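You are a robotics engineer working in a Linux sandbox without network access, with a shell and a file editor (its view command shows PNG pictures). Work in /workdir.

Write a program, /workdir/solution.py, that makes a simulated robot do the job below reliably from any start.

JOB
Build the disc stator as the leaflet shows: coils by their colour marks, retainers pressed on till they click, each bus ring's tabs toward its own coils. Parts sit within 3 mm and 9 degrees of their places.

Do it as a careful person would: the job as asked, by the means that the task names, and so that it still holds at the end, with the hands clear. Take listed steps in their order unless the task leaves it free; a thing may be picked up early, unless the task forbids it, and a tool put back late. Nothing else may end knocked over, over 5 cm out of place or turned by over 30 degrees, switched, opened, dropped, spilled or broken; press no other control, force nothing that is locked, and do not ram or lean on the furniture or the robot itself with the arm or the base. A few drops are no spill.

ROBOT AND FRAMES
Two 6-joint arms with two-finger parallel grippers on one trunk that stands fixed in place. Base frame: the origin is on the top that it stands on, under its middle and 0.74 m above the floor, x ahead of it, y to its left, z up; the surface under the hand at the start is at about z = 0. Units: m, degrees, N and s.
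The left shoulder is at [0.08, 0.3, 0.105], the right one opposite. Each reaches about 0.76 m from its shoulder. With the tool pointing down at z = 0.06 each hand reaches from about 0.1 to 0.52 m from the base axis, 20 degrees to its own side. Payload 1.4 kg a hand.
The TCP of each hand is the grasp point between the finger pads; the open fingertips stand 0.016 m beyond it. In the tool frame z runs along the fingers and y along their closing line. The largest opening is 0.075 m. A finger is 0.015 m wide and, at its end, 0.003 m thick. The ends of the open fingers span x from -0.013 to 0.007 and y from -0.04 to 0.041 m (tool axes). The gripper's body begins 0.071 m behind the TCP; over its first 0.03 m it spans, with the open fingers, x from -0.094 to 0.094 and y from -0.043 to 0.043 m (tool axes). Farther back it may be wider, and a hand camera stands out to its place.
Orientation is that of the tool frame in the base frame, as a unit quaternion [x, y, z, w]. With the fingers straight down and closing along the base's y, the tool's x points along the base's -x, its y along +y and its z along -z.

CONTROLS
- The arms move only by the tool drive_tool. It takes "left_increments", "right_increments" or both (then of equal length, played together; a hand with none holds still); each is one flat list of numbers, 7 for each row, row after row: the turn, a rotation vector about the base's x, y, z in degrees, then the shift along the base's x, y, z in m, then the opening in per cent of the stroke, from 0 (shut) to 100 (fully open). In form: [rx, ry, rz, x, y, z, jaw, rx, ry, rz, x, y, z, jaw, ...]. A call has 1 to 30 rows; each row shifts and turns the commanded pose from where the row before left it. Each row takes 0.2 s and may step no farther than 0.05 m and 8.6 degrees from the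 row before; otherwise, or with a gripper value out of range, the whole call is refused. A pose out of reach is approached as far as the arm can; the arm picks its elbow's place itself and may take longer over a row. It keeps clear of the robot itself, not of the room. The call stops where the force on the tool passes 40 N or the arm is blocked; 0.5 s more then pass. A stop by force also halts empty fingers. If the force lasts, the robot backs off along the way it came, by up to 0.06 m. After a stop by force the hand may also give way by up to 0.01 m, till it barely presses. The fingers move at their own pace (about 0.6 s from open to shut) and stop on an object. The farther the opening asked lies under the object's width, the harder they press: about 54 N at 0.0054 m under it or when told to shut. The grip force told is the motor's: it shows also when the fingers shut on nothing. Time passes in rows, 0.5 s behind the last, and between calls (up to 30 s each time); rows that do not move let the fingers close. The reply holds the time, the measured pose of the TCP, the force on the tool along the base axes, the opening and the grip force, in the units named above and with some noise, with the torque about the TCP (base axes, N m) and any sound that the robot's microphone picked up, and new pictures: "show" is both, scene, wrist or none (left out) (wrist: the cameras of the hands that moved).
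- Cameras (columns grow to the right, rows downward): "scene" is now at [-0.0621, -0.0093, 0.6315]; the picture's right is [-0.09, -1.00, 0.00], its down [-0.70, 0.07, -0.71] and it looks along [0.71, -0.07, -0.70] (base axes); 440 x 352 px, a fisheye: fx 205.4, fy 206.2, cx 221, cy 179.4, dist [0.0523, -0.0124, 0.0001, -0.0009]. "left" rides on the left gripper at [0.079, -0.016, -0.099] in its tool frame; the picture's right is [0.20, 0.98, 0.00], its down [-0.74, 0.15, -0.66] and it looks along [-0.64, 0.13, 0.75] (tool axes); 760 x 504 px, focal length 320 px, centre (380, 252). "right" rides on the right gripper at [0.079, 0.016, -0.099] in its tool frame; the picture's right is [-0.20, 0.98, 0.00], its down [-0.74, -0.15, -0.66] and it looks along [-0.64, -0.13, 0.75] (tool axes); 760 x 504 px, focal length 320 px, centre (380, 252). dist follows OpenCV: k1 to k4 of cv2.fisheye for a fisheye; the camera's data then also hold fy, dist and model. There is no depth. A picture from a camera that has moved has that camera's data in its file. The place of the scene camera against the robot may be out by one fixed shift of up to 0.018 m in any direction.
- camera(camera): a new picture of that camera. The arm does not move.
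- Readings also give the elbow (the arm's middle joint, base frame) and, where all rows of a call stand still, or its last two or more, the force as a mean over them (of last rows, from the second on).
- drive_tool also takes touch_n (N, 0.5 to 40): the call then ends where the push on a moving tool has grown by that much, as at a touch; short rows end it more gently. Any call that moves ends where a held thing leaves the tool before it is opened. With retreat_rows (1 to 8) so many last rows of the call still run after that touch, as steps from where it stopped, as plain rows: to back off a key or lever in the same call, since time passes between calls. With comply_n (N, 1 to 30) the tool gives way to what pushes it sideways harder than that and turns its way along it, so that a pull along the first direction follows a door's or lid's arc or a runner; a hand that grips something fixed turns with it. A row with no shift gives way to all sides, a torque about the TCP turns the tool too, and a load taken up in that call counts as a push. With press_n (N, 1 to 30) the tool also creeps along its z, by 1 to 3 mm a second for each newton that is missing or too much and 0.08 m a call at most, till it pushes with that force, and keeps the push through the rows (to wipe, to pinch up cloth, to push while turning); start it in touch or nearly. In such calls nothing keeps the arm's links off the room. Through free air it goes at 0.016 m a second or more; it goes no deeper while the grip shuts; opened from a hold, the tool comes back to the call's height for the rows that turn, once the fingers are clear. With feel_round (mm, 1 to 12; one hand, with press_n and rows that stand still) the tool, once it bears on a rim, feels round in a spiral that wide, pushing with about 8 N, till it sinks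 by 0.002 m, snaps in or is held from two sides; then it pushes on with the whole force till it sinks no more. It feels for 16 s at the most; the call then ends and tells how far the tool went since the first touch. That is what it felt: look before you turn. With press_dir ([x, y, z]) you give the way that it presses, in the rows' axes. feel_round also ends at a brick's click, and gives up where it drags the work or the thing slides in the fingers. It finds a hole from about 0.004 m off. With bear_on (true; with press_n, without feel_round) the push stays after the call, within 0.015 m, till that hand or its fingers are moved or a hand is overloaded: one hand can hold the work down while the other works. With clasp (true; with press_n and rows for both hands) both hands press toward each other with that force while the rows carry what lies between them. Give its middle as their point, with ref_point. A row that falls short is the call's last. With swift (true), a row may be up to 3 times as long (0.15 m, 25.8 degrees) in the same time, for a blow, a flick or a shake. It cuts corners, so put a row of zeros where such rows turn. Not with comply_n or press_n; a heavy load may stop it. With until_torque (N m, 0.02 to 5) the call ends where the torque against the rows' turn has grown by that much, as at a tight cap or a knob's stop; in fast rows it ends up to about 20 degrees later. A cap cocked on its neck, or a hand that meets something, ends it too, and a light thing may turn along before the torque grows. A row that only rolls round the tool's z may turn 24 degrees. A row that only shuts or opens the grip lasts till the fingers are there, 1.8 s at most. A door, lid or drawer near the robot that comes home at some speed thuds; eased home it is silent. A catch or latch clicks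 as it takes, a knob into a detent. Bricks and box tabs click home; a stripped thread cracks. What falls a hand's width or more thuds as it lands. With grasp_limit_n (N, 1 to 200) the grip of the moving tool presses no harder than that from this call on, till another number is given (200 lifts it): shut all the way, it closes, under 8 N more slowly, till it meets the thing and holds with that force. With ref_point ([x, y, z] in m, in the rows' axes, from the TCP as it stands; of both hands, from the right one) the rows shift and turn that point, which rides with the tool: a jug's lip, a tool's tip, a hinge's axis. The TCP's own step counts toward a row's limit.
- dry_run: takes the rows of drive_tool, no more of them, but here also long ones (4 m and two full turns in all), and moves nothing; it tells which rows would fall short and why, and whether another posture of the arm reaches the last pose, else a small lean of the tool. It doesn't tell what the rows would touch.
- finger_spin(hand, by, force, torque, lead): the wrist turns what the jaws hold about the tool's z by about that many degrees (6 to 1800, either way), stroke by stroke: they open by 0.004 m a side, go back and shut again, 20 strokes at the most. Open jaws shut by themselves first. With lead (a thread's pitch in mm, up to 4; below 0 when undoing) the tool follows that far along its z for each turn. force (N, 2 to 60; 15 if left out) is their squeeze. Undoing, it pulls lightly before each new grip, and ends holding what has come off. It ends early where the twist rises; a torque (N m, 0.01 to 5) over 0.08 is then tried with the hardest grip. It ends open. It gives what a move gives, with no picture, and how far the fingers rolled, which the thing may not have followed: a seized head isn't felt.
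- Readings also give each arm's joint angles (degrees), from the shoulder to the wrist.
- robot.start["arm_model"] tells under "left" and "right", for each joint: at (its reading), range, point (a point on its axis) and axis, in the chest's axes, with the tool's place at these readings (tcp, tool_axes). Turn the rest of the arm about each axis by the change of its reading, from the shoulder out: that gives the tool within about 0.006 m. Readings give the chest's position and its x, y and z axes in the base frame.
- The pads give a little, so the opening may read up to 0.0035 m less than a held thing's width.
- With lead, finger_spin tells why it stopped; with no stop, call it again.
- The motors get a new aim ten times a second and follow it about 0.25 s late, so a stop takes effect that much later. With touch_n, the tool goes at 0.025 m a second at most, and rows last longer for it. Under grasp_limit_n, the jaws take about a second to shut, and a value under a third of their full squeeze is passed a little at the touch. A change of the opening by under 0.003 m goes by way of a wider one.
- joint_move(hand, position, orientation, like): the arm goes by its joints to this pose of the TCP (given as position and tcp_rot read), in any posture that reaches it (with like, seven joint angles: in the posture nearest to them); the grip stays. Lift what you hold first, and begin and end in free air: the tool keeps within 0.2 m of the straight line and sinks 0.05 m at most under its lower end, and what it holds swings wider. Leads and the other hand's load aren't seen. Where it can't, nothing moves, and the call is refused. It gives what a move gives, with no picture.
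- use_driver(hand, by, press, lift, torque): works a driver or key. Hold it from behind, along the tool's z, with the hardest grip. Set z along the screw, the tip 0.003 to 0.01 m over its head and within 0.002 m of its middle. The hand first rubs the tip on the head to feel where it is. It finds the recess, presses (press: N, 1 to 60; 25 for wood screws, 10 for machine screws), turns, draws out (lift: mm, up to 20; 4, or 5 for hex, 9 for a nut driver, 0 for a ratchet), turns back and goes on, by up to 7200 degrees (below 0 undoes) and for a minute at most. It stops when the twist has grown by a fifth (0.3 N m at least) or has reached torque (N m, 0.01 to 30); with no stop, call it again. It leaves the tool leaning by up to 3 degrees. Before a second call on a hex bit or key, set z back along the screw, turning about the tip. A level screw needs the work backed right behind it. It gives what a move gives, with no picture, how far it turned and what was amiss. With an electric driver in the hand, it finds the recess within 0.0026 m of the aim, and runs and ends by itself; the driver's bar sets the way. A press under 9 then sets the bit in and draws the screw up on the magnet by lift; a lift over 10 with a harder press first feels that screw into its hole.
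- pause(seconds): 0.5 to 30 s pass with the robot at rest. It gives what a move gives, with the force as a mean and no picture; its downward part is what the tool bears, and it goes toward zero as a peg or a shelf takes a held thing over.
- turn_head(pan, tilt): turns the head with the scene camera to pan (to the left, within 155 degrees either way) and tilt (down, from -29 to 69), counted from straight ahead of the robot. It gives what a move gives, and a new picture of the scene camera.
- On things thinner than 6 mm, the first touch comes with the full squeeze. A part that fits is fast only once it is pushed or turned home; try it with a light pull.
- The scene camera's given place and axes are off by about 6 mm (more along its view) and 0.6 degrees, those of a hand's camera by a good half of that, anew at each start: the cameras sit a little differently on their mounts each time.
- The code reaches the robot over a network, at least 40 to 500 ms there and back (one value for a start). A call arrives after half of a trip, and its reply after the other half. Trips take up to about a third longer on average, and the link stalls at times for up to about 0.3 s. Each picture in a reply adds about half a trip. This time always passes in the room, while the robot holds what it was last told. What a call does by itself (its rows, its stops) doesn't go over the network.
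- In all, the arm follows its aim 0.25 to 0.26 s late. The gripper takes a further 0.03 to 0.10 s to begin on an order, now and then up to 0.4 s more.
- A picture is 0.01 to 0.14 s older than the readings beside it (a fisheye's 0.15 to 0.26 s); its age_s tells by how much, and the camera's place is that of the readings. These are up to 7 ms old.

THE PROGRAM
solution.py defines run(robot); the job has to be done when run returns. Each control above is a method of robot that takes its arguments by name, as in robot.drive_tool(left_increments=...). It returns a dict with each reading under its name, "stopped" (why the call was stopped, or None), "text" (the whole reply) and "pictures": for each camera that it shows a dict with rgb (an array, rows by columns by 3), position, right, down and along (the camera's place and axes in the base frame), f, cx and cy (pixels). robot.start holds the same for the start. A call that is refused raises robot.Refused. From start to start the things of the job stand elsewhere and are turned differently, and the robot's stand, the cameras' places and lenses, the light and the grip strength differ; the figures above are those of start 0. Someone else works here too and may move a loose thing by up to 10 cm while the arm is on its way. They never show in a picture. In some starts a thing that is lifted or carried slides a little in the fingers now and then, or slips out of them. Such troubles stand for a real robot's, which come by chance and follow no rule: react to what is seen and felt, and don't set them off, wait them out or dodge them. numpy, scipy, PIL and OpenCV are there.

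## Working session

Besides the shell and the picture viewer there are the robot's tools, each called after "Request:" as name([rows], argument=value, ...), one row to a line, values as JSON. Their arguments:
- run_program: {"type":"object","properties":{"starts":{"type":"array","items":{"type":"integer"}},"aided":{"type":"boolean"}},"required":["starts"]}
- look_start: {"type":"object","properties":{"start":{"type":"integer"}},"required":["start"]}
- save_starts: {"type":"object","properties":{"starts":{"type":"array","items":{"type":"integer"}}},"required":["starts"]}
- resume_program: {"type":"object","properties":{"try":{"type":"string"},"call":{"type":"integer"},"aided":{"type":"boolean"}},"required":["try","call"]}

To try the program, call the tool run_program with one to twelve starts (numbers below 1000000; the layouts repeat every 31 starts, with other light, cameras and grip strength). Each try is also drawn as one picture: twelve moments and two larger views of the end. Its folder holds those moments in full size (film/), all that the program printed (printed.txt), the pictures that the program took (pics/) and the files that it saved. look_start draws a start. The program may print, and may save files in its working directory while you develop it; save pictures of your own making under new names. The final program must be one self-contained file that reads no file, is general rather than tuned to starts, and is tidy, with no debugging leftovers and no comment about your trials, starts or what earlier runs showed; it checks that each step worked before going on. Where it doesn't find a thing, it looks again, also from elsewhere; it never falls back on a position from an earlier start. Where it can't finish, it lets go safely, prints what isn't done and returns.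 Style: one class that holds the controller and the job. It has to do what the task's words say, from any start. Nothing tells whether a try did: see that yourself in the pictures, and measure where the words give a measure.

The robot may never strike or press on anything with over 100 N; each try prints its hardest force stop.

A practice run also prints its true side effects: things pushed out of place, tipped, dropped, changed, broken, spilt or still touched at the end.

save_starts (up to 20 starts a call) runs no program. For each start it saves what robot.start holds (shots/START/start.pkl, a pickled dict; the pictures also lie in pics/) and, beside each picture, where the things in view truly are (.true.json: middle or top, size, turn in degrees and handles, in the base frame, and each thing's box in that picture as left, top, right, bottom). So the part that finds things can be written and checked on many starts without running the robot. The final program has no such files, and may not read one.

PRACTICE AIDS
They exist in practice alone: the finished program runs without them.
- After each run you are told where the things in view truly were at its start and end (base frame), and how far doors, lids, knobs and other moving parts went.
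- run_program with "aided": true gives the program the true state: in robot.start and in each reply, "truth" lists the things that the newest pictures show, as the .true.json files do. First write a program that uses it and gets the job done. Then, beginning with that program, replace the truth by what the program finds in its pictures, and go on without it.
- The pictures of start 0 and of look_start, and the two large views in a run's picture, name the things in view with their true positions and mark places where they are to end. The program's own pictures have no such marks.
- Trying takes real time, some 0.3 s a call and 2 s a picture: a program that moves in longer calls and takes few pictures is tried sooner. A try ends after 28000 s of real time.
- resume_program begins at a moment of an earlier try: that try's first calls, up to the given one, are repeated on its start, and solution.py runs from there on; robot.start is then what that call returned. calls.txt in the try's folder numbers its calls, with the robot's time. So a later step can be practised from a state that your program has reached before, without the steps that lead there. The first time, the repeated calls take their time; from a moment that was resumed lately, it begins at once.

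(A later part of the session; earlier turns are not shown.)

```bash
cd /workdir/runs; ls | tail -12; ls 038_start7; grep -n -v "yoke \[" 038_start7/dbg.txt | cut -c1-230 | sed -n 20,330p
```

```text
037_start4
037_start5
037_start6
037_start7
038_start0
038_start1
038_start2
038_start3
038_start4
038_start5
038_start6
038_start7
calls.txt
dbg.txt
film
film.png
log.pkl
pics
printed.txt
solution.py
20:  #48 look [195.5 336.1  12.    0.    0. ] 0 None
21:    #51 notice cpu 1.7 +yellow coil[197.  341.1  13.7 -23.9   0.4]
22:  #51 look [442.8  58.4  12.    0.    0. ] 0 None
23:    #54 notice cpu 0.3 +red bus ring[ 404.1 -163.7    7.9  116.3    0.8] +retainer[443.7  59.4   6.9  -0.4   1.4] +retainer[389.5 -81.9   6.9  -0.9   1.1]
24:  #54 look [349.  32.  12.   0.   0.] 0 None
25:    #57 notice cpu 0.2 +retainer[297.  -14.   10.3   4.6   1.2] +retainer[347.6  33.6  13.6   6.6   1.1]
26:  #57 look [219.   30.8  12.    0.    0. ] 0 None
27:    #60 notice cpu 0.6 +blue bus ring[ 111.1 -173.9   11.9  122.7    0.9] +retainer[219.9  32.8  12.1  -7.3   1.2] +retainer[166.3 -90.   10.3   2.3   1. ]
28:  #60 look [ 450.7 -307.8   12.     0.     0. ] 0 None
29:    #64 notice cpu 0.3 +yellow bus ring[ 452.1 -304.9    4.1   16.8    0.9]
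30:leaflet [549.5 161.8   0.    1.2   0. ] 
31:    blue coil[457.1 372.8  10.1 -41.4   1. ] 
32:    red coil[532.7 434.8  16.  -90.8   0.7] 
33:    red coil[361.6 364.8  12.9 156.5   1. ] 
34:    yellow coil[311.8 447.8  14.2 -98.4   0.1] 
35:    blue coil[229.6 559.7  13.4 -32.4   0.4] 
36:    yellow coil[197.  341.1  13.7 -23.9   0.4] 
37:    red bus ring[ 404.4 -166.7    7.6  115.3    1.4] 
38:    retainer[445.6  59.1   5.1  -0.3   0.7] 
39:    retainer[390.2 -82.5   7.7  -0.7   1.3] 
40:    retainer[298.1 -15.7   7.7   4.4   0.6] 
41:    retainer[346.7  33.   11.1   6.4   1.3] 
42:    blue bus ring[ 111.1 -173.9   11.9  122.7    0.9] 
43:    retainer[219.9  32.8  12.1  -7.3   1.2] 
44:    retainer[166.3 -90.   10.3   2.3   1. ] 
45:    yellow bus ring[ 452.1 -304.9    4.1   16.8    0.9]
46:    #71 notice cpu 2.3 -yellow bus ring[ 452.1 -304.9    4.1   16.8    0.9] +yellow bus ring[ 497.  -313.6    4.    19.4    0.9] +unknown thing[ 422.3 -460.2   16.     0.     0. ] +unknown thing[ 476.6 -469.7   16.     0.     0
47:ERR it is no longer as it lay
48:#73 DRY ft hand would fall short: row 19, 20, 21 (row 19: the arm would meet the robot's body; short by 0.007 m and 0.0 degrees; another posture of the arm reaches the last pose)
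49:#74 DRY and would fall short: row 19, 20, 21, 22 (row 19: the arm would meet the robot's body; short by 0.009 m and 0.0 degrees; another posture of the arm reaches the last pose)
50:#75 DRY s body; short by 0.007 m and 0.0 degrees; no clear posture reaches the last pose from here; it does with the tool turned by [-13.0, 4.0, 6.0] degrees about the base axes)
51:  #80 refind [361.5 364.6  13.4 156.6   0.8] tool [ 361.   362.1   67.3 -113.9  179.6] cpu 0.2
52:  #83 refind [361.3 363.5  13.6 156.2   0.5] tool [ 362.4  363.6   30.3 -113.4  179.2] cpu 0.8
53:  #85 refind [361.1 362.9  13.6 156.2   0.5] tool [ 361.1  362.3   27.7 -113.5  179.6] cpu 0.2
54:  #88 held [-0.   -0.34  0.11 -0.06 -0.24  0.21] 0.96 77 w 0.0324 
55:#88 set down
56:  #90 held [ 0.03 -0.04 -0.01  0.01 -0.19  0.16] 0.99 78 w 0.0324 
57:  #92 {'touch_n': 4} F [0.9, -0.1, 0.4] z 0.0315 w 0.0324 stopped in row 9 (left hand): TOUCH
58:PUSH red coil [109.3 131.9  11.6 106.4   0. ] -> [ 89.  202.1   0.  -73.5   0. ] r 0.10223080712524432
59:  #98 refind [110.3 135.   17.6 106.5   1. ] tool [112.8 127.2  67.6 106.9 157.8] cpu 0.1
60:  #100 {'touch_n': 4} F [0.7, 0.2, 0.0] z 0.0383 w 0.0 stopped in row 24 (left hand): TOUCH
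61:  #101 {'press_n': 3, 'press_dir': [0, 0, -1]} F [1.2, -4.4, 8.6] z 0.0369 w 0.0 left hand out of reach, approached as far as the arm can: row 15 (row 15: the arm would meet the robot's body; short by 0.003 m and 0.0 degrees)
62:  #102 {} F [2.4, -5.6, 7.7] z 0.0369 w 0.0 left hand out of reach, approached as far as the arm can: row 2 (row 2: the arm would meet the robot's body; short by 0.005 m and 0.0 degrees)
63:    #104 notice cpu 0.3 +red coil[ 93.8 201.7  16.8 111.6   0.1]
64:    #112 notice cpu 2.0 -yellow bus ring[ 497.  -313.6    4.    19.4    0.9] -unknown thing[563.2 -61.1  16.    0.    0. ] +yellow bus ring[ 547.6 -325.9    3.6   19.2    0.9] +unknown thing[587.1 -64.4  16.    0.    0. ]
65:ERR it is no longer as it lay
66:    #118 notice cpu 2.1 -blue coil[227.  556.2  14.3 -31.3   0.1] +unknown thing[233.3 574.4  16.    0.    0. ]
67:ERR it is no longer as it lay
68:#120 DRY s body; short by 0.008 m and 0.0 degrees; no clear posture reaches the last pose from here; it does with the tool turned by [-13.0, 4.0, 6.0] degrees about the base axes)
69:  #127 refind [ 398.7 -166.2    2.8  115.     1. ] tool [ 396.1 -164.    60.5  115.6  179.7] cpu 0.1
70:  #130 refind [ 398.9 -166.2    1.6  115.     1.5] tool [ 399.5 -164.4   17.8  114.9  179. ] cpu 0.1
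71:  #132 refind [ 398.5 -164.7    2.   115.2    1.4] tool [ 397.5 -164.6   14.5  115.1  178.6] cpu 0.1
72:  #135 held [-0.39 -0.01 -0.25 -0.3   0.12  0.09] 0.97 127 w 0.0424 
73:#135 set down
74:  #137 held [-0.18  0.05 -0.42  0.03  0.13 -0.  ] 0.98 128 w 0.0424 
75:  #139 {'touch_n': 4} F [-0.6, 0.6, 1.8] z 0.0172 w 0.0424 stopped in row 10 (right hand): TOUCH
76:PUSH red bus ring [ 228.9 -344.2    4.  -174.2    0. ] -> [ 146.6 -322.     0.   -14.3    0. ] r 0.08939302083480166
77:  #145 refind [ 228.1 -343.9    6.5 -173.5    0.8] tool [ 234.6 -344.2   66.9  166.4  157.7] cpu 0.1
78:  #147 {'touch_n': 4} F [1.1, 0.2, 0.1] z 0.027 w 0.0 stopped in row 26 (right hand): TOUCH
79:    #151 notice cpu 0.3 +red bus ring[ 139.3 -321.2    8.3    5.8    0.7]
80:  #157 refind [163.9 -87.    7.    2.7   1. ] tool [163.6 -89.9  62.1 152.8 179.5] cpu 0.3
81:  #160 refind [163.6 -86.3   6.6   2.6   0.7] tool [162.6 -86.1  23.1 152.5 178.9] cpu 0.3
82:  #162 refind [164.2 -86.2   6.1   2.3   1.2] tool [162.6 -86.4  19.  152.3 178.8] cpu 0.3
83:  #165 held [-0.43 -0.01 -0.33  0.01  0.19 -0.01] 0.91 64 w 0.0266 
84:#165 set down
85:  #167 held [ 0.05 -0.05 -0.14 -0.01  0.19  0.  ] 0.93 65 w 0.0266 
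86:    #167 notice cpu 0.6 -unknown thing[ 422.3 -460.2   16.     0.     0. ] +unknown thing[ 244.8 -488.9   16.     0.     0. ]
87:  #169 {'touch_n': 4} F [-0.4, 0.5, 0.5] z 0.0202 w 0.0266 stopped in row 11 (right hand): TOUCH
88:PUSH retainer [ 232.5 -276.4    5.9  -51.6    0. ] -> [ 173.4 -284.3    0.     7.8    0. ] r 0.11448792729834498
89:    #175 notice cpu 0.1 -unknown thing[ 244.8 -488.9   16.     0.     0. ]
90:  #175 refind [ 231.  -273.6    8.9  -51.7    1.9] tool [ 237.5 -273.6   66.3 -172.3  158.1] cpu 0.1
91:  #177 {'touch_n': 4} F [-0.4, 0.4, -0.3] z 0.0343 w 0.0002 stopped in row 26 (right hand): TOUCH
92:    #181 notice cpu 0.2 +retainer[ 165.6 -282.4   15.4    6.4    0.1]
93:    #187 notice cpu 2.7 -blue coil[453.  370.4  13.7 -41.1   1.1] +unknown thing[464.  385.4  16.    0.    0. ]
94:ERR it is no longer as it lay
95:    #192 notice cpu 2.0 -unknown thing[587.1 -64.4  16.    0.    0. ]
96:  #192 refind [349.5  34.2   7.1   7.1   1. ] tool [353.1  35.2  62.6  97.3 179.1] cpu 2.0
97:  #194 {'touch_n': 10} F [0.1, -0.2, 14.2] z 0.0598 w 0.0113 stops so far: 1, the hardest at 43 N | stopped in row 3 (left hand): the force on the tool passed its limit at 43 N (the readings are from after the stop); the comman
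98:    #195 notice cpu 2.0
99:  #195 refind [348.6  33.8   6.8   6.9   1.3] tool [350.7  37.3  62.2  97.  178. ] cpu 2.1
100:  #196 {'touch_n': 12} F [0.6, -3.1, 8.4] z 0.0607 w 0.0117 stops so far: 1, the hardest at 43 N | stopped in row 8 (left hand): TOUCH
101:    #197 notice cpu 2.1
102:  #197 refind [349.2  34.    7.8   7.1   1.2] tool [351.7  36.7  63.3  97.  178.3] cpu 2.1
103:  #198 {'touch_n': 12} F [-2.0, 1.9, 0.7] z 0.0612 w 0.0117 stops so far: 1, the hardest at 43 N | stopped in row 8 (left hand): TOUCH
104:    #199 notice cpu 2.1
105:  #199 refind [349.3  33.6   7.6   7.4   1.3] tool [352.   36.7  63.5  97.2 178.5] cpu 2.1
106:  #200 {'touch_n': 12} F [-1.8, 1.6, 0.2] z 0.0613 w 0.0117 stops so far: 1, the hardest at 43 N | stopped in row 7 (left hand): TOUCH
107:  #201 refind [349.3  33.2   7.7   7.8   1.4] tool [351.9  36.5  63.8  97.2 178.9] cpu 2.0
108:  #202 {'touch_n': 12} F [-1.0, 1.0, -0.5] z 0.0614 w 0.0118 stops so far: 1, the hardest at 43 N | stopped in row 7 (left hand): TOUCH
109:  #203 refind [349.   32.6   7.3   8.3   2.1] tool [351.6  36.4  64.   97.5 178.9] cpu 2.0
110:  #204 {} F [-0.1, 1.1, -2.1] z 0.0991 w 0.0118 stops so far: 1, the hardest at 43 N
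111:ERR the fingers do not get around it
112:#205 DRY left hand would fall short: row 25, 26 (row 25: the arm would meet the robot's body; short by 0.01 m and 0.0 degrees; another posture of the arm reaches the last pose)
113:#206 {} F [0.0, 0.1, -0.4] z 0.1296 w 0.0118 stops so far: 1, the hardest at 43 N
114:  #210 {} F [0.6, -0.1, 0.6] z 0.0642 w 0.0749 stops so far: 1, the hardest at 43 N
115:  #211 refind [295.4 -15.    5.3   1.    1.6] tool [294.9 -12.4  61.5 120.9 179.6] cpu 0.3
116:  #212 {} F [-0.7, -0.7, -0.9] z 0.0524 w 0.0401 stops so far: 1, the hardest at 43 N
117:  #213 {'touch_n': 10} F [0.3, 0.0, 0.4] z 0.0227 w 0.0401 stops so far: 1, the hardest at 43 N
118:    #214 notice cpu 0.9 +unknown thing[539.1 -35.9  16.    0.    0. ]
119:  #214 refind [294.6 -14.1   4.1   0.6   1.8] tool [296.  -13.6  20.1 121.  178. ] cpu 0.9
120:  #215 {'touch_n': 12} F [0.7, 1.1, 0.4] z 0.0206 w 0.0401 stops so far: 1, the hardest at 43 N
121:  #216 refind [294.2 -13.8   3.7   0.5   2.1] tool [294.1 -12.1  17.9 120.8 178.2] cpu 0.9
122:  #217 {} F [-0.8, -0.7, -0.6] z 0.0206 w 0.0265 stops so far: 1, the hardest at 43 N
123:  #218 {} F [-0.3, 1.1, 0.1] z 0.0582 w 0.0265 stops so far: 1, the hardest at 43 N
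124:  #219 held [-0.11 -0.23  0.07  0.19  0.04 -0.01] 0.99 68 w 0.0265 
125:#219 set down
126:  #220 {} F [0.3, -0.9, 0.3] z 0.0879 w 0.0265 stops so far: 1, the hardest at 43 N
127:  #221 held [-0.02  0.02  0.08  0.24  0.06  0.  ] 0.90 62 w 0.0265 
128:    #221 notice cpu 0.9 +unknown thing[  50.9 -484.5   16.     0.     0. ]
129:  #222 {'touch_n': 8} F [-1.0, 0.3, 0.4] z 0.0305 w 0.0265 stops so far: 1, the hardest at 43 N
130:  #223 {'touch_n': 4} F [0.0, 0.6, 0.6] z 0.0198 w 0.0265 stops so far: 1, the hardest at 43 N | stopped in row 8 (right hand): TOUCH
131:  #224 {} F [-0.1, 0.3, 0.1] z 0.0195 w 0.0397 heard: thud | stops so far: 1, the hardest at 43 N
132:  #225 {} F [0.3, -0.3, -0.4] z 0.0642 w 0.0397 stops so far: 1, the hardest at 43 N
133:  #226 {} F [0.4, -0.4, 0.2] z 0.0648 w 0.0747 stops so far: 1, the hardest at 43 N
134:    #227 notice cpu 1.5 -retainer[ 107.9 -467.5   10.3  106.1    0.1]
135:  #231 {} F [0.4, 0.5, -0.8] z 0.0612 w 0.0747 stops so far: 1, the hardest at 43 N
136:  #232 refind [217.5  34.    6.5  -7.6   0.8] tool [217.3  31.4  61.3 -96.6 179.5] cpu 0.2
137:  #233 {} F [-0.5, 1.0, 0.4] z 0.0509 w 0.0398 stops so far: 1, the hardest at 43 N
138:  #234 {'touch_n': 10} F [0.2, 0.5, 0.4] z 0.022 w 0.0398 stops so far: 1, the hardest at 43 N
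139:  #235 refind [217.1  35.4   5.7  -7.8   1.1] tool [217.7  31.6  22.  -97.9 179.2] cpu 0.2
140:  #236 {'touch_n': 12} F [0.0, -0.3, 0.6] z 0.0208 w 0.0398 stops so far: 1, the hardest at 43 N
141:  #237 refind [215.4  36.1   5.4  -7.8   1.2] tool [216.9  34.1  20.9 -97.7 179. ] cpu 0.2
142:  #238 {} F [0.2, 0.5, 1.9] z 0.0207 w 0.0264 stops so far: 1, the hardest at 43 N
143:  #239 {} F [0.7, 0.5, -0.6] z 0.057 w 0.0264 stops so far: 1, the hardest at 43 N
144:  #240 held [ 0.27  0.62  0.16 -0.47 -0.18  0.01] 0.85 60 w 0.0264 
145:#240 set down
146:  #241 {} F [0.4, 0.4, 0.0] z 0.0947 w 0.0264 stops so far: 1, the hardest at 43 N
147:  #242 held [-0.04 -0.05  0.22  0.22 -0.15 -0.  ] 0.99 69 w 0.0264 
148:  #243 {'touch_n': 8} F [0.3, 0.1, 0.3] z 0.0389 w 0.0264 stops so far: 1, the hardest at 43 N
149:  #244 {'touch_n': 4} F [0.1, 0.1, 0.9] z 0.0219 w 0.0264 stops so far: 1, the hardest at 43 N | stopped in row 12 (right hand): TOUCH
150:  #245 {} F [-0.3, 0.9, 0.0] z 0.0218 w 0.0397 stops so far: 1, the hardest at 43 N
151:  #246 {} F [-0.3, 0.2, -1.1] z 0.0665 w 0.0397 stops so far: 1, the hardest at 43 N
152:  #247 {} F [-0.2, -0.3, -1.6] z 0.0668 w 0.0749 stops so far: 1, the hardest at 43 N
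153:PUSH retainer [ 213.2 -215.3    5.9 -131.9    0. ] -> [ 144.  -253.7    0.    28.8    0. ] r 0.09585914643635618
154:  #249 {} F [0.1, 0.3, 1.0] z 0.0698 w 0.0749 stops so far: 1, the hardest at 43 N
155:  #250 refind [ 211.2 -215.1    8.7 -132.1    0.7] tool [ 215.8 -215.3   68.4 -151.4  158.1] cpu 0.2
156:  #251 {} F [-0.2, -0.8, -0.3] z 0.0692 w 0.0 stops so far: 1, the hardest at 43 N
157:  #252 {'touch_n': 4} F [-1.1, -0.1, 0.4] z 0.0341 w 0.0 stops so far: 1, the hardest at 43 N | stopped in row 24 (right hand): TOUCH
158:  #253 {'press_n': 3, 'press_dir': [0, 0, -1]} F [1.3, 1.3, 3.4] z 0.0342 w 0.0 stops so far: 1, the hardest at 43 N
159:  #254 {} F [-0.3, -0.7, 0.0] z 0.066 w 0.0 stops so far: 1, the hardest at 43 N
160:  #255 {} F [0.0, 0.5, 0.0] z 0.0663 w 0.0747 stops so far: 1, the hardest at 43 N
161:    #256 notice cpu 0.3 +retainer[ 138.4 -253.9   15.2    6.6    0.2]
162:CORNERED 
163:    unknown thing[ 476.6 -469.7   16.     0.     0. ] r 450 
164:    red coil[530.5 432.   13.4 -90.5   0.7] r 489 
165:    yellow coil[194.1 341.   14.3 -23.6   0.7] r 140 
166:    red coil[ 93.8 201.7  16.8 111.6   0.1] r 104 
167:    yellow bus ring[ 547.6 -325.9    3.6   19.2    0.9] r 488 
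168:    unknown thing[233.3 574.4  16.    0.    0. ] r 324 
169:    yellow coil[313.1 447.   14.9 -98.2   0.7] r 293 
170:    unknown thing[464.  385.4  16.    0.    0. ] r 413 
171:    unknown thing[539.1 -35.9  16.    0.    0. ] r 547 
172:    unknown thing[  50.7 -485.4   16.     0.     0. ] r 186 
173:    retainer[440.6  61.8   3.9   0.2   1.1] r 449 
174:    retainer[343.   34.2   6.1   7.9   0.5] r 388 
175:    retainer[386.5 -84.1   1.1   0.9   1. ] r 391 
176:    red bus ring[ 139.6 -319.5    8.     6.5    2. ] r 82 
177:    blue bus ring[ 105.7 -173.3    5.2  121.5    0.3] r 135 
178:    retainer[ 164.9 -281.9   10.8    6.     2.3] r 106 
179:    retainer[ 138.4 -253.9   15.2    6.6    0.2] r 91
180:#257 {} F [0.1, -0.4, -0.6] z 0.1325 w 0.0747 stops so far: 1, the hardest at 43 N
181:#258 DRY : row 11, 12, 13, 14, 15, 16, 17, 18, 19 (row 11: the arm would meet the robot's body; short by 0.026 m and 0.0 degrees; no clear posture reaches the last pose from here)
182:#259 DRY : row 12, 13, 14, 15, 16, 17, 18, 19, 20 (row 12: the arm would meet the robot's body; short by 0.022 m and 0.0 degrees; another posture of the arm reaches the last pose)
183:#262 t=432.6 choose left red coil [530.5 432.   13.4 -90.5   0.7] pitch 23 w 0.033 cost 4.9 cpu 0.4
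184:  #263 {} F [0.6, -0.3, 0.7] z 0.0722 w 0.0746 stops so far: 1, the hardest at 43 N
185:    #264 notice cpu 0.6 -unknown thing[464.  385.4  16.    0.    0. ] +unknown thing[485.8 379.6  16.    0.    0. ]
186:  #264 refind [531.  432.8  14.9 -91.    0.8] tool [ 526.4  432.9   69.8 -179.9  156.1] cpu 0.6
187:  #265 {} F [-1.6, 0.3, 0.0] z 0.0658 w 0.0447 stops so far: 1, the hardest at 43 N
188:  #266 {'touch_n': 10} F [-0.3, 0.6, 0.4] z 0.0346 w 0.0447 stops so far: 1, the hardest at 43 N
189:  #267 refind [530.5 432.5  14.2 -90.7   1.3] tool [528.1 431.4  32.4 178.5 156.2] cpu 0.9
190:  #268 {} F [0.8, 1.2, 4.1] z 0.0341 w 0.0323 stops so far: 1, the hardest at 43 N
191:  #269 {} F [-0.2, 0.0, -2.0] z 0.0698 w 0.0323 stops so far: 1, the hardest at 43 N
192:  #270 held [-0.09 -0.26  0.2   0.18  0.21 -0.08] 0.89 72 w 0.0323 
193:#270 insert left seat [-51.2   0.   23.7 180.    0. ] held [ -0.   -2.4  17.6 -90.2 157.1]
194:  #271 {} F [-0.5, 0.2, -1.0] z 0.0821 w 0.0323 stops so far: 1, the hardest at 43 N
195:  #272 held [-0.01 -0.13  0.17 -0.44  0.28 -0.05] 0.95 77 w 0.0323 
197:  #273 {'touch_n': 12} F [0.2, 0.2, -0.3] z 0.0695 w 0.0323 stops so far: 1, the hardest at 43 N
198:  #274 held [-0.03 -0.14  0.1  -0.08  0.06  0.09] 0.91 74 w 0.0323 
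200:  #275 {'touch_n': 12} F [0.9, -0.7, -0.8] z 0.0678 w 0.0323 stops so far: 1, the hardest at 43 N
201:  #276 held [ 0.01 -0.19  0.12 -0.08  0.03  0.01] 0.94 76 w 0.0323 
203:  #277 {'touch_n': 12} F [-0.1, -0.2, -1.4] z 0.0699 w 0.0323 stops so far: 1, the hardest at 43 N
204:  #278 held [ 0.03 -0.12  0.09 -0.07 -0.04 -0.13] 0.94 76 w 0.0323 
206:  #279 {'touch_n': 6} F [-1.2, -0.2, -0.4] z 0.0437 w 0.0323 stops so far: 1, the hardest at 43 N | stopped in row 12 (left hand): TOUCH
207:  #280 held [ 0.11 -0.3   0.18 -0.03  0.1   0.14] 0.91 74 w 0.0323 
209:  #281 {} F [0.1, 0.0, -0.3] z 0.0438 w 0.039 stops so far: 1, the hardest at 43 N
210:  #282 {} F [-0.2, -0.1, -0.8] z 0.0768 w 0.039 stops so far: 1, the hardest at 43 N
211:  #283 CHECK -0.48 0.98 92 [-0.16 -0.43 -0.48  0.14  0.93  0.02] 
212:Fitted a red coil.
213:#284 DRY would fall short: row 18, 19, 20, 21, 25 (row 18: the arm would meet the robot's body; short by 0.009 m and 0.0 degrees; no clear posture reaches the last pose from here)
214:#285 DRY s body; short by 0.01 m and 0.0 degrees; no clear posture reaches the last pose from here; it does with the tool turned by [13.0, -4.0, -6.0] degrees about the base axes)
215:#285 NO HOLD
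216:#286 DRAG red coil [ 93.8 201.7  16.8 111.6   0.1] ('left', '[106.1 187.   27.5 120.  150. ]', 'pitch -30', array([182.33, 115.23])) cpu 1.9
217:  #287 {} F [-0.2, 1.1, 1.6] z 0.0762 w 0.0751 stops so far: 1, the hardest at 43 N
218:    #288 notice cpu 0.3 -red coil[ 93.8 201.7  16.8 111.6   0.1]
219:Planning afresh for a red coil: it is no longer as it lay.
220:#288 look [ 93.8 201.7  11.6 111.6   0. ] 0 red coil
221:survey
222:  #289 {} F [0.1, 0.2, -0.1] z 0.1266 w 0.0751 stops so far: 1, the hardest at 43 N
223:  #290 look [151.6 610.6  12.    0.    0. ] 0 None
224:  #292 {} F [0.1, -0.3, 0.0] z 0.108 w 0.0751 stops so far: 1, the hardest at 43 N
225:    #293 notice cpu 0.5 -unknown thing[233.3 574.4  16.    0.    0. ] +blue coil[227.3 557.1  16.2 -32.3   0.8]
226:  #293 look [108.3 454.8  12.    0.    0. ] 0 None
227:  #295 {} F [0.2, 0.8, -0.1] z 0.1107 w 0.0751 stops so far: 1, the hardest at 43 N
228:    #296 notice cpu 0.6 +unknown thing[259.8 482.8  16.    0.    0. ]
229:  #296 look [269.5 450.5  12.    0.    0. ] 0 None
230:  #298 {} F [-0.7, -1.6, 0.1] z 0.1077 w 0.0751 stops so far: 1, the hardest at 43 N
231:    #299 notice cpu 1.7 -unknown thing[474.5 372.   16.    0.    0. ] -unknown thing[259.8 482.8  16.    0.    0. ] +unknown thing[260.6 457.9  16.    0.    0. ] +blue coil[450.6 372.2  14.2 -41.5   1.6]
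232:  #299 look [153.9 381.4  12.    0.    0. ] 0 None
233:  #301 {} F [1.4, 1.0, 1.1] z 0.1101 w 0.0751 stops so far: 1, the hardest at 43 N
234:  #302 look [121.3 362.8  12.    0.    0. ] 0 None
235:  #302 look [ 587.4 -638.5   12.     0.     0. ] 0 None
236:  #303 {} F [-0.1, 0.0, 0.2] z 0.13 w 0.0751 stops so far: 1, the hardest at 43 N
237:  #305 {} F [-2.2, 1.7, -0.9] z 0.1119 w 0.0747 stops so far: 1, the hardest at 43 N
238:    #306 notice cpu 0.0 -unknown thing[ 476.6 -469.7   16.     0.     0. ]
239:leaflet [548.6 159.1   0.    1.1   0. ] 
240:    yellow bus ring[ 547.6 -325.9    3.6   19.2    0.9] 
241:    unknown thing[539.1 -35.9  16.    0.    0. ] 
242:    unknown thing[  50.7 -485.4   16.     0.     0. ] 
243:    retainer[440.6  61.8   3.9   0.2   1.1] 
244:    retainer[343.   34.2   6.1   7.9   0.5] 
245:    retainer[386.5 -84.1   1.1   0.9   1. ] 
246:    red bus ring[ 139.6 -319.5    8.     6.5    2. ] 
247:    blue bus ring[ 105.7 -173.3    5.2  121.5    0.3] 
248:    retainer[ 164.9 -281.9   10.8    6.     2.3] 
249:    retainer[ 138.4 -253.9   15.2    6.6    0.2] 
250:    blue coil[450.6 372.2  14.2 -41.5   1.6] 
251:    yellow coil[196.8 341.9  13.1 -23.8   0.2] 
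252:    yellow coil[313.8 449.2  14.1 -99.    1.4] 
253:    blue coil[228.4 560.9  12.8 -31.9   0.5] 
254:    unknown thing[262. 464.  16.   0.   0.]
255:#306 look [539.1 -35.9  16.    0.    0. ] 0 red coil
256:#308 {} F [-2.4, -1.8, -0.7] z 0.1094 w 0.0747 stops so far: 1, the hardest at 43 N
257:  #309 notice cpu 0.1 -unknown thing[539.1 -35.9  16.    0.    0. ]
258:#309 look [  50.7 -485.4   16.     0.     0. ] 0 red coil
259:#311 {} F [-0.1, -1.2, 0.6] z 0.1049 w 0.0747 stops so far: 1, the hardest at 43 N
260:  #312 notice cpu 0.1 -unknown thing[  50.7 -485.4   16.     0.     0. ]
261:#312 look [262. 464.  16.   0.   0.] 0 red coil
262:#313 {} F [0.1, -0.5, -0.6] z 0.1285 w 0.0747 stops so far: 1, the hardest at 43 N
263:#315 {} F [-1.6, -0.3, 0.7] z 0.1093 w 0.0751 stops so far: 1, the hardest at 43 N
264:  #316 notice cpu 5.7 -unknown thing[262. 464.  16.   0.   0.] +red coil[258.2 455.1  20.5  -2.4  91.8]
265:#319 t=517.8 choose left red coil [258.2 455.1  20.5  -2.4  91.8] pitch -32 w 0.058 cost 37.6 cpu 0.2
266:  #320 {} F [1.3, 0.3, 0.0] z 0.0719 w 0.0751 stops so far: 1, the hardest at 43 N
267:    #321 notice cpu 3.8
268:  #321 refind [256.3 454.5  23.  -10.3  93.5] tool [266.  452.7  78.5 159.2 150.2] cpu 3.8
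269:  #322 {} F [-1.4, -0.4, 0.1] z 0.0665 w 0.0699 stops so far: 1, the hardest at 43 N
270:  #323 {'touch_n': 10} F [0.5, 0.5, 0.3] z 0.0383 w 0.0699 stops so far: 1, the hardest at 43 N
271:    #324 notice cpu 2.2 -red coil[256.3 454.5  23.  -10.3  93.5] +unknown thing[258.2 455.9  16.    0.    0. ]
272:Planning afresh for a red coil: it is no longer as it lay.
273:#324 look [256.3 454.5  23.  -10.3  93.5] 0 red coil
274:#326 {} F [-0.3, 0.5, 0.3] z 0.1084 w 0.075 stops so far: 1, the hardest at 43 N
275:  #327 notice cpu 5.6 -unknown thing[258.2 455.9  16.    0.    0. ] +red coil[257.6 456.1  19.6  -7.9  92.3]
276:#330 t=541.4 choose left red coil [257.6 456.1  19.6  -7.9  92.3] pitch -32 w 0.058 cost 52.8 cpu 0.2
277:  #331 {} F [0.5, 0.0, 0.9] z 0.0722 w 0.075 stops so far: 1, the hardest at 43 N
278:  #332 refind [256.5 455.8  22.8 -13.2  93.7] tool [266.3 452.3  78.8 160.3 150.8] cpu 0.6
279:  #333 {} F [-1.6, 0.1, -0.2] z 0.0667 w 0.0699 stops so far: 1, the hardest at 43 N
280:  #334 {'touch_n': 10} F [0.9, -0.1, 1.0] z 0.0394 w 0.0699 stops so far: 1, the hardest at 43 N
281:    #335 notice cpu 2.1 -red coil[256.5 455.8  22.8 -13.2  93.7] +unknown thing[258.1 455.5  16.    0.    0. ]
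282:Planning afresh for a red coil: it is no longer as it lay.
283:#335 look [256.5 455.8  22.8 -13.2  93.7] 0 red coil
284:#337 {} F [1.1, 0.1, 0.6] z 0.107 w 0.0751 stops so far: 1, the hardest at 43 N
285:  #338 notice cpu 5.3 -unknown thing[258.1 455.5  16.    0.    0. ] +red coil[257.5 455.7  19.2  35.3  92.4]
286:#340 t=561.5 choose left red coil [257.5 455.7  19.2  35.3  92.4] pitch -2 w 0.058 cost 58.0 cpu 0.2
287:  #341 {} F [-0.4, 0.7, 0.2] z 0.0769 w 0.0751 stops so far: 1, the hardest at 43 N
288:    #342 notice cpu 1.2 -blue coil[451.2 374.2  13.8 -41.2   1.5] +unknown thing[456.9 369.4  16.    0.    0. ]
289:  #342 refind [255.8 456.1  22.   12.9  90.4] tool [257.  456.1  78.6 160.  179.5] cpu 1.2
290:  #343 {} F [-0.2, 0.7, 0.6] z 0.0709 w 0.0702 stops so far: 1, the hardest at 43 N
291:  #344 {'touch_n': 10} F [0.2, 0.0, 1.3] z 0.0422 w 0.0702 stops so far: 1, the hardest at 43 N
292:  #345 refind [255.1 456.   21.4 -22.7  90.6] tool [255.6 455.8  44.3 159.3 179.3] cpu 0.5
293:  #346 {'touch_n': 12} F [1.0, -0.3, 0.0] z 0.0397 w 0.0702 stops so far: 1, the hardest at 43 N
294:  #347 refind [255.3 456.   21.9 -46.5  90.5] tool [256.1 456.   42.  159.1 179.3] cpu 0.5
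295:  #348 {} F [-0.6, 0.3, 1.2] z 0.0397 w 0.0561 stops so far: 1, the hardest at 43 N
296:  #349 {} F [-0.7, -0.3, -1.5] z 0.0793 w 0.0561 stops so far: 1, the hardest at 43 N
297:  #350 held [-0.37  0.12 -0.13 -0.38 -0.19 -0.05] 0.90 98 w 0.0561 
298:#350 set down
299:  spot [170.   40.   17.1  68.1  90. ] -> [170.   40.   17.1  68.1  90. ] pitch -0 cost 34.2 cpu 10.8
300:  #353 {} F [-0.8, 2.1, -2.2] z 0.109 w 0.0561 stops so far: 1, the hardest at 43 N
301:  #354 held [-0.3  -0.02  0.19 -0.05  0.03  0.04] 0.94 103 w 0.0561 
302:  #355 {'touch_n': 8} F [0.0, -0.4, -1.0] z 0.0514 w 0.0561 stops so far: 1, the hardest at 43 N
303:  #356 {'touch_n': 4} F [0.1, 0.0, -0.8] z 0.0423 w 0.0561 stops so far: 1, the hardest at 43 N | stopped in row 8 (left hand): TOUCH
304:  #357 {} F [1.2, -0.6, 0.4] z 0.0421 w 0.0703 stops so far: 1, the hardest at 43 N
305:  #358 {} F [0.3, 0.0, -1.1] z 0.0862 w 0.0703 stops so far: 1, the hardest at 43 N
306:  #359 {} F [0.9, -0.6, -0.6] z 0.0865 w 0.0751 stops so far: 1, the hardest at 43 N
307:#363 {} F [0.7, 0.1, 0.0] z 0.1295 w 0.0751 stops so far: 1, the hardest at 43 N
308:#365 t=612.5 choose right red coil [170.4  40.1  23.3  63.   90.1] pitch -38 w 0.058 cost 46.2 cpu 0.4
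309:  #366 {} F [-0.7, -0.8, -0.5] z 0.0891 w 0.0747 stops so far: 1, the hardest at 43 N
310:  #367 refind [169.7  38.1  21.8 134.3  88.4] tool [180.5  36.   78.6 159.4 142.4] cpu 0.9
311:  #368 {} F [2.2, 1.7, 0.0] z 0.0844 w 0.0695 stops so far: 1, the hardest at 43 N
312:  #369 {'touch_n': 10} F [-0.4, 1.6, 0.5] z 0.0558 w 0.0695 stops so far: 1, the hardest at 43 N
313:  #370 refind [170.3  38.5  20.9 139.6  86.4] tool [178.9  35.4  45.7 157.7 143.5] cpu 0.1
314:  #371 {'touch_n': 12} F [0.2, -1.4, 0.0] z 0.0508 w 0.0695 stops so far: 1, the hardest at 43 N
315:  #372 refind [169.9  40.   21.2 139.2  84.8] tool [178.3  35.3  41.1 157.9 145.6] cpu 0.1
316:  #373 {} F [-0.7, -0.6, 0.7] z 0.0508 w 0.056 stops so far: 1, the hardest at 43 N
317:  #374 {} F [0.8, 0.1, -2.3] z 0.0868 w 0.056 stops so far: 1, the hardest at 43 N
318:  #375 held [-0.06  0.07 -0.25 -0.41  0.61 -0.03] 0.88 52 w 0.056 
319:#375 set down
320:  spot [230.   10.   15.3 150.3  14. ] -> [230.   10.   11.6 150.3   0. ] pitch 36 cost 6.0 cpu 2.9
321:  #379 {} F [0.9, 0.3, -1.3] z 0.0993 w 0.056 stops so far: 1, the hardest at 43 N
322:  #380 held [ -3.3   -1.01  -4.54  -0.33 -16.88   0.01] 0.87 54 w 0.056 
323:Planning afresh for a red coil: it has shifted in the fingers.
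324:#380 set down
325:  spot [230.  10.  18. 150.  28.] -> [230.   10.   11.6 150.    0. ] pitch 39 cost 6.6 cpu 2.6
326:  #384 {} F [-1.1, -1.9, -1.2] z 0.1027 w 0.056 stops so far: 1, the hardest at 43 N
327:  #385 held [ 0.1   0.08 -0.02  0.12 -0.05  0.15] 0.86 55 w 0.056 
328:  #386 {'touch_n': 8} F [0.3, 1.2, -0.1] z 0.0486 w 0.056 stops so far: 1, the hardest at 43 N
329:  #387 {'touch_n': 4} F [-0.1, -2.1, -1.4] z 0.0317 w 0.056 stops so far: 1, the hardest at 43 N | stopped in row 12 (right hand): TOUCH
330:  #388 {} F [-0.5, -2.3, -0.3] z 0.0313 w 0.07 stops so far: 1, the hardest at 43 N
331:  #389 {} F [0.4, 0.5, -0.9] z 0.0742 w 0.07 stops so far: 1, the hardest at 43 N
332:  #390 {} F [-0.6, -0.5, -0.5] z 0.0754 w 0.0749 stops so far: 1, the hardest at 43 N
333:#391 look [318.9 178.8  -3.8  89.7   0.5] 80 None
334:#392 {} F [0.7, -0.2, 0.9] z 0.1302 w 0.0749 stops so far: 1, the hardest at 43 N
335:#394 {} F [-0.2, 0.2, -0.2] z 0.1122 w 0.0751 stops so far: 1, the hardest at 43 N
```

```bash
cd /workdir; cat dev/show.py | head -40; python3 dev/show.py runs/038_start7 half 104 118 187 192 195 288 2>&1 | tail -3
```

```text
import sys,pickle,json,glob,os,time
exec(open('/workdir/src/core.py').read())
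sys.path.insert(0,'/workdir/dev'); from mont import mont
from PIL import Image
np.set_printoptions(suppress=True,linewidth=200,precision=2)
SH={x.name:x for x in COILS+RINGS+[RETAINER,LUMP]}; SH['yoke']=YOKE; SH['leaflet']=LEAFLET
W=lambda T:np.r_[T[:3, 3] * 1e3, bearing(T[:2, 0]), np.degrees(np.arccos(np.clip(T[2, 2],-1,1)))].round(1)
def load(run):
    d=glob.glob(f'/workdir/runs/{run}')[0]; L=pickle.load(open(d+'/log.pkl','rb'))
    files={h:sorted((f for f in glob.glob(f'{d}/pics/*_{h}.json') if not os.path.basename(f).startswith('000') and 'true' not in f),key=lambda f:int(os.path.basename(f).split('_')[0])) for h in('left','right')}
    for h in files:
        E=[e for e in L if e['hand']==h]
        for e,f in zip(E,files[h][len(files[h])-len(E):]): e['file']=f[:-5]
    return {e['n']:e for e in L}
def view_of(e):
    j=json.load(open(e['file']+'.json')); j['rgb']=np.array(Image.open(e['file']+'.png').convert('RGB'))
    return make_view(j,e['pose'],e['table'])
def stator_of(e): return joined([(YOKE,flat())]+[(SH[a],p) for a,p in e['fitted']])
def crop(v,centre,half,size,draw=()):
    c=image_of(v,centre[None])[0][0] if len(centre)==3 else np.array(centre); k=size/(2*half)
    M=np.array([[k,0,size/2-k*c[0]],[0,k,size/2-k*c[1]]]); im=cv2.warpAffine(v.rgb.astype(np.uint8),M,(size,size),flags=cv2.INTER_CUBIC)
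    for sh,po,col,*o in draw:
        rows=visible(v,sh,po,o[0] if o else [])
        for u in (image_of(v,apply(po,rows[:,:3]))[0] if len(rows) else []): cv2.circle(im,tuple(((u-c)*k*4+size*2).round().astype(int)),4,col,-1,cv2.LINE_AA,2)
    return im
if __name__=='__main__':
    L=load(sys.argv[1]); half=int(sys.argv[2]); out=[]
    for n in sys.argv[3:]:
        plain=n.endswith('p'); e=L[int(n.strip('p'))]; v=view_of(e); F=[(finger_shape(e['width']),e['tool'])]
        best={}
        for a,p,q,s,c in e['log']:
            k=(a,)+tuple((q[:2,3]/0.03).round()) if a!='yoke' else (a,)
            if a!='leaflet' and (k not in best or s>best[k][1]): best[k]=(q,s,c)
        print(n,[(k[0],round(s,2),c) for k,(q,s,c) in best.items() if s>.4])
        dr=[] if plain else [(stator_of(e) if k[0]=='yoke' else SH[k[0]],q,(0,255,0) if s>.62 else (255,0,255),F) for k,(q,s,c) in best.items() if s>.4]
        if half: im=crop(v,apply(e['tool'],np.array([0,0,0.02])),half,400,dr)
        else: im=crop(v,(380,380),380,640,dr)[:425]
        cv2.putText(im,n,(5,20),0,.7,(255,255,255),2); out.append(im)
    mont(out,'/workdir/view/a.png',min(len(out),2 if not half else 3 if len(out) in(5,6,9) else 4))
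    d=glob.glob(f'/workdir/runs/{run}')[0]; L=pickle.load(open(d+'/log.pkl','rb'))
      ~~~~~~~~~~~~~~~~~~~~~~~~~~~~~~~~~^^^
IndexError: list index out of range
```

```bash
cd /workdir; sed -n 96,110p runs/038_start7/calls.txt | cut -c1-200; sed -n 186,198p runs/038_start7/calls.txt | cut -c1-200; tail -30 runs/038_start7/printed.txt | cut -c1-200
```

```text
96 133.2 s camera
97 138.0 s drive_tool
98 138.1 s camera
99 140.0 s drive_tool
100 145.5 s drive_tool
101 149.2 s drive_tool
102 150.3 s drive_tool
103 157.0 s drive_tool
104 157.2 s camera
105 163.8 s drive_tool
106 164.0 s dry_run
107 164.2 s dry_run
108 164.4 s dry_run
109 164.6 s dry_run
110 164.8 s dry_run
186 296.9 s drive_tool
187 297.0 s camera
188 300.0 s dry_run
189 300.2 s dry_run
190 300.4 s dry_run
191 306.5 s drive_tool
192 306.7 s camera
193 310.0 s drive_tool
194 311.4 s drive_tool
195 311.6 s camera
196 316.0 s drive_tool
197 316.2 s camera
198 320.6 s drive_tool
#288 Planning afresh for a red coil: it is no longer as it lay.
#324 Planning afresh for a red coil: it is no longer as it lay.
#335 Planning afresh for a red coil: it is no longer as it lay.
#380 Planning afresh for a red coil: it has shifted in the fingers.
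#627 Planning afresh for a retainer: it is no longer as it lay.
#832 Planning afresh for a retainer: it has shifted in the fingers.
#873 Planning afresh for a retainer: it is no longer as it lay.
#944 Planning afresh for a retainer: it is no longer as it lay.
#968 Planning afresh for a retainer: it is no longer as it lay.
#1060 Planning afresh for a retainer: it is no longer as it lay.
#1066 Planning afresh for a retainer: it is no longer as it lay.
#1087 Planning afresh for a retainer: it is no longer as it lay.
#1238 Stopped: no retainer is found.
#1239 Not fitted: retainer, red bus ring, yellow bus ring, blue bus ring.
#1239 cpu 230 real 1875
```

```bash
cd /workdir; python3 dev/show.py 038_start7 0 104p 118p 192p 288p 2>&1 | tail -4
```

```text
104p [('yoke', 1.0, 107), ('yellow coil', 0.98, 94), ('red coil', 1.0, 68)]
118p [('blue coil', 0.5, 44), ('blue coil', 0.49, 44)]
192p [('retainer', 0.97, 103), ('retainer', 0.69, 68), ('retainer', 0.95, 102), ('retainer', 0.86, 91), ('red coil', 0.45, 36)]
288p [('yoke', 0.98, 172), ('yellow coil', 0.98, 98)]
```

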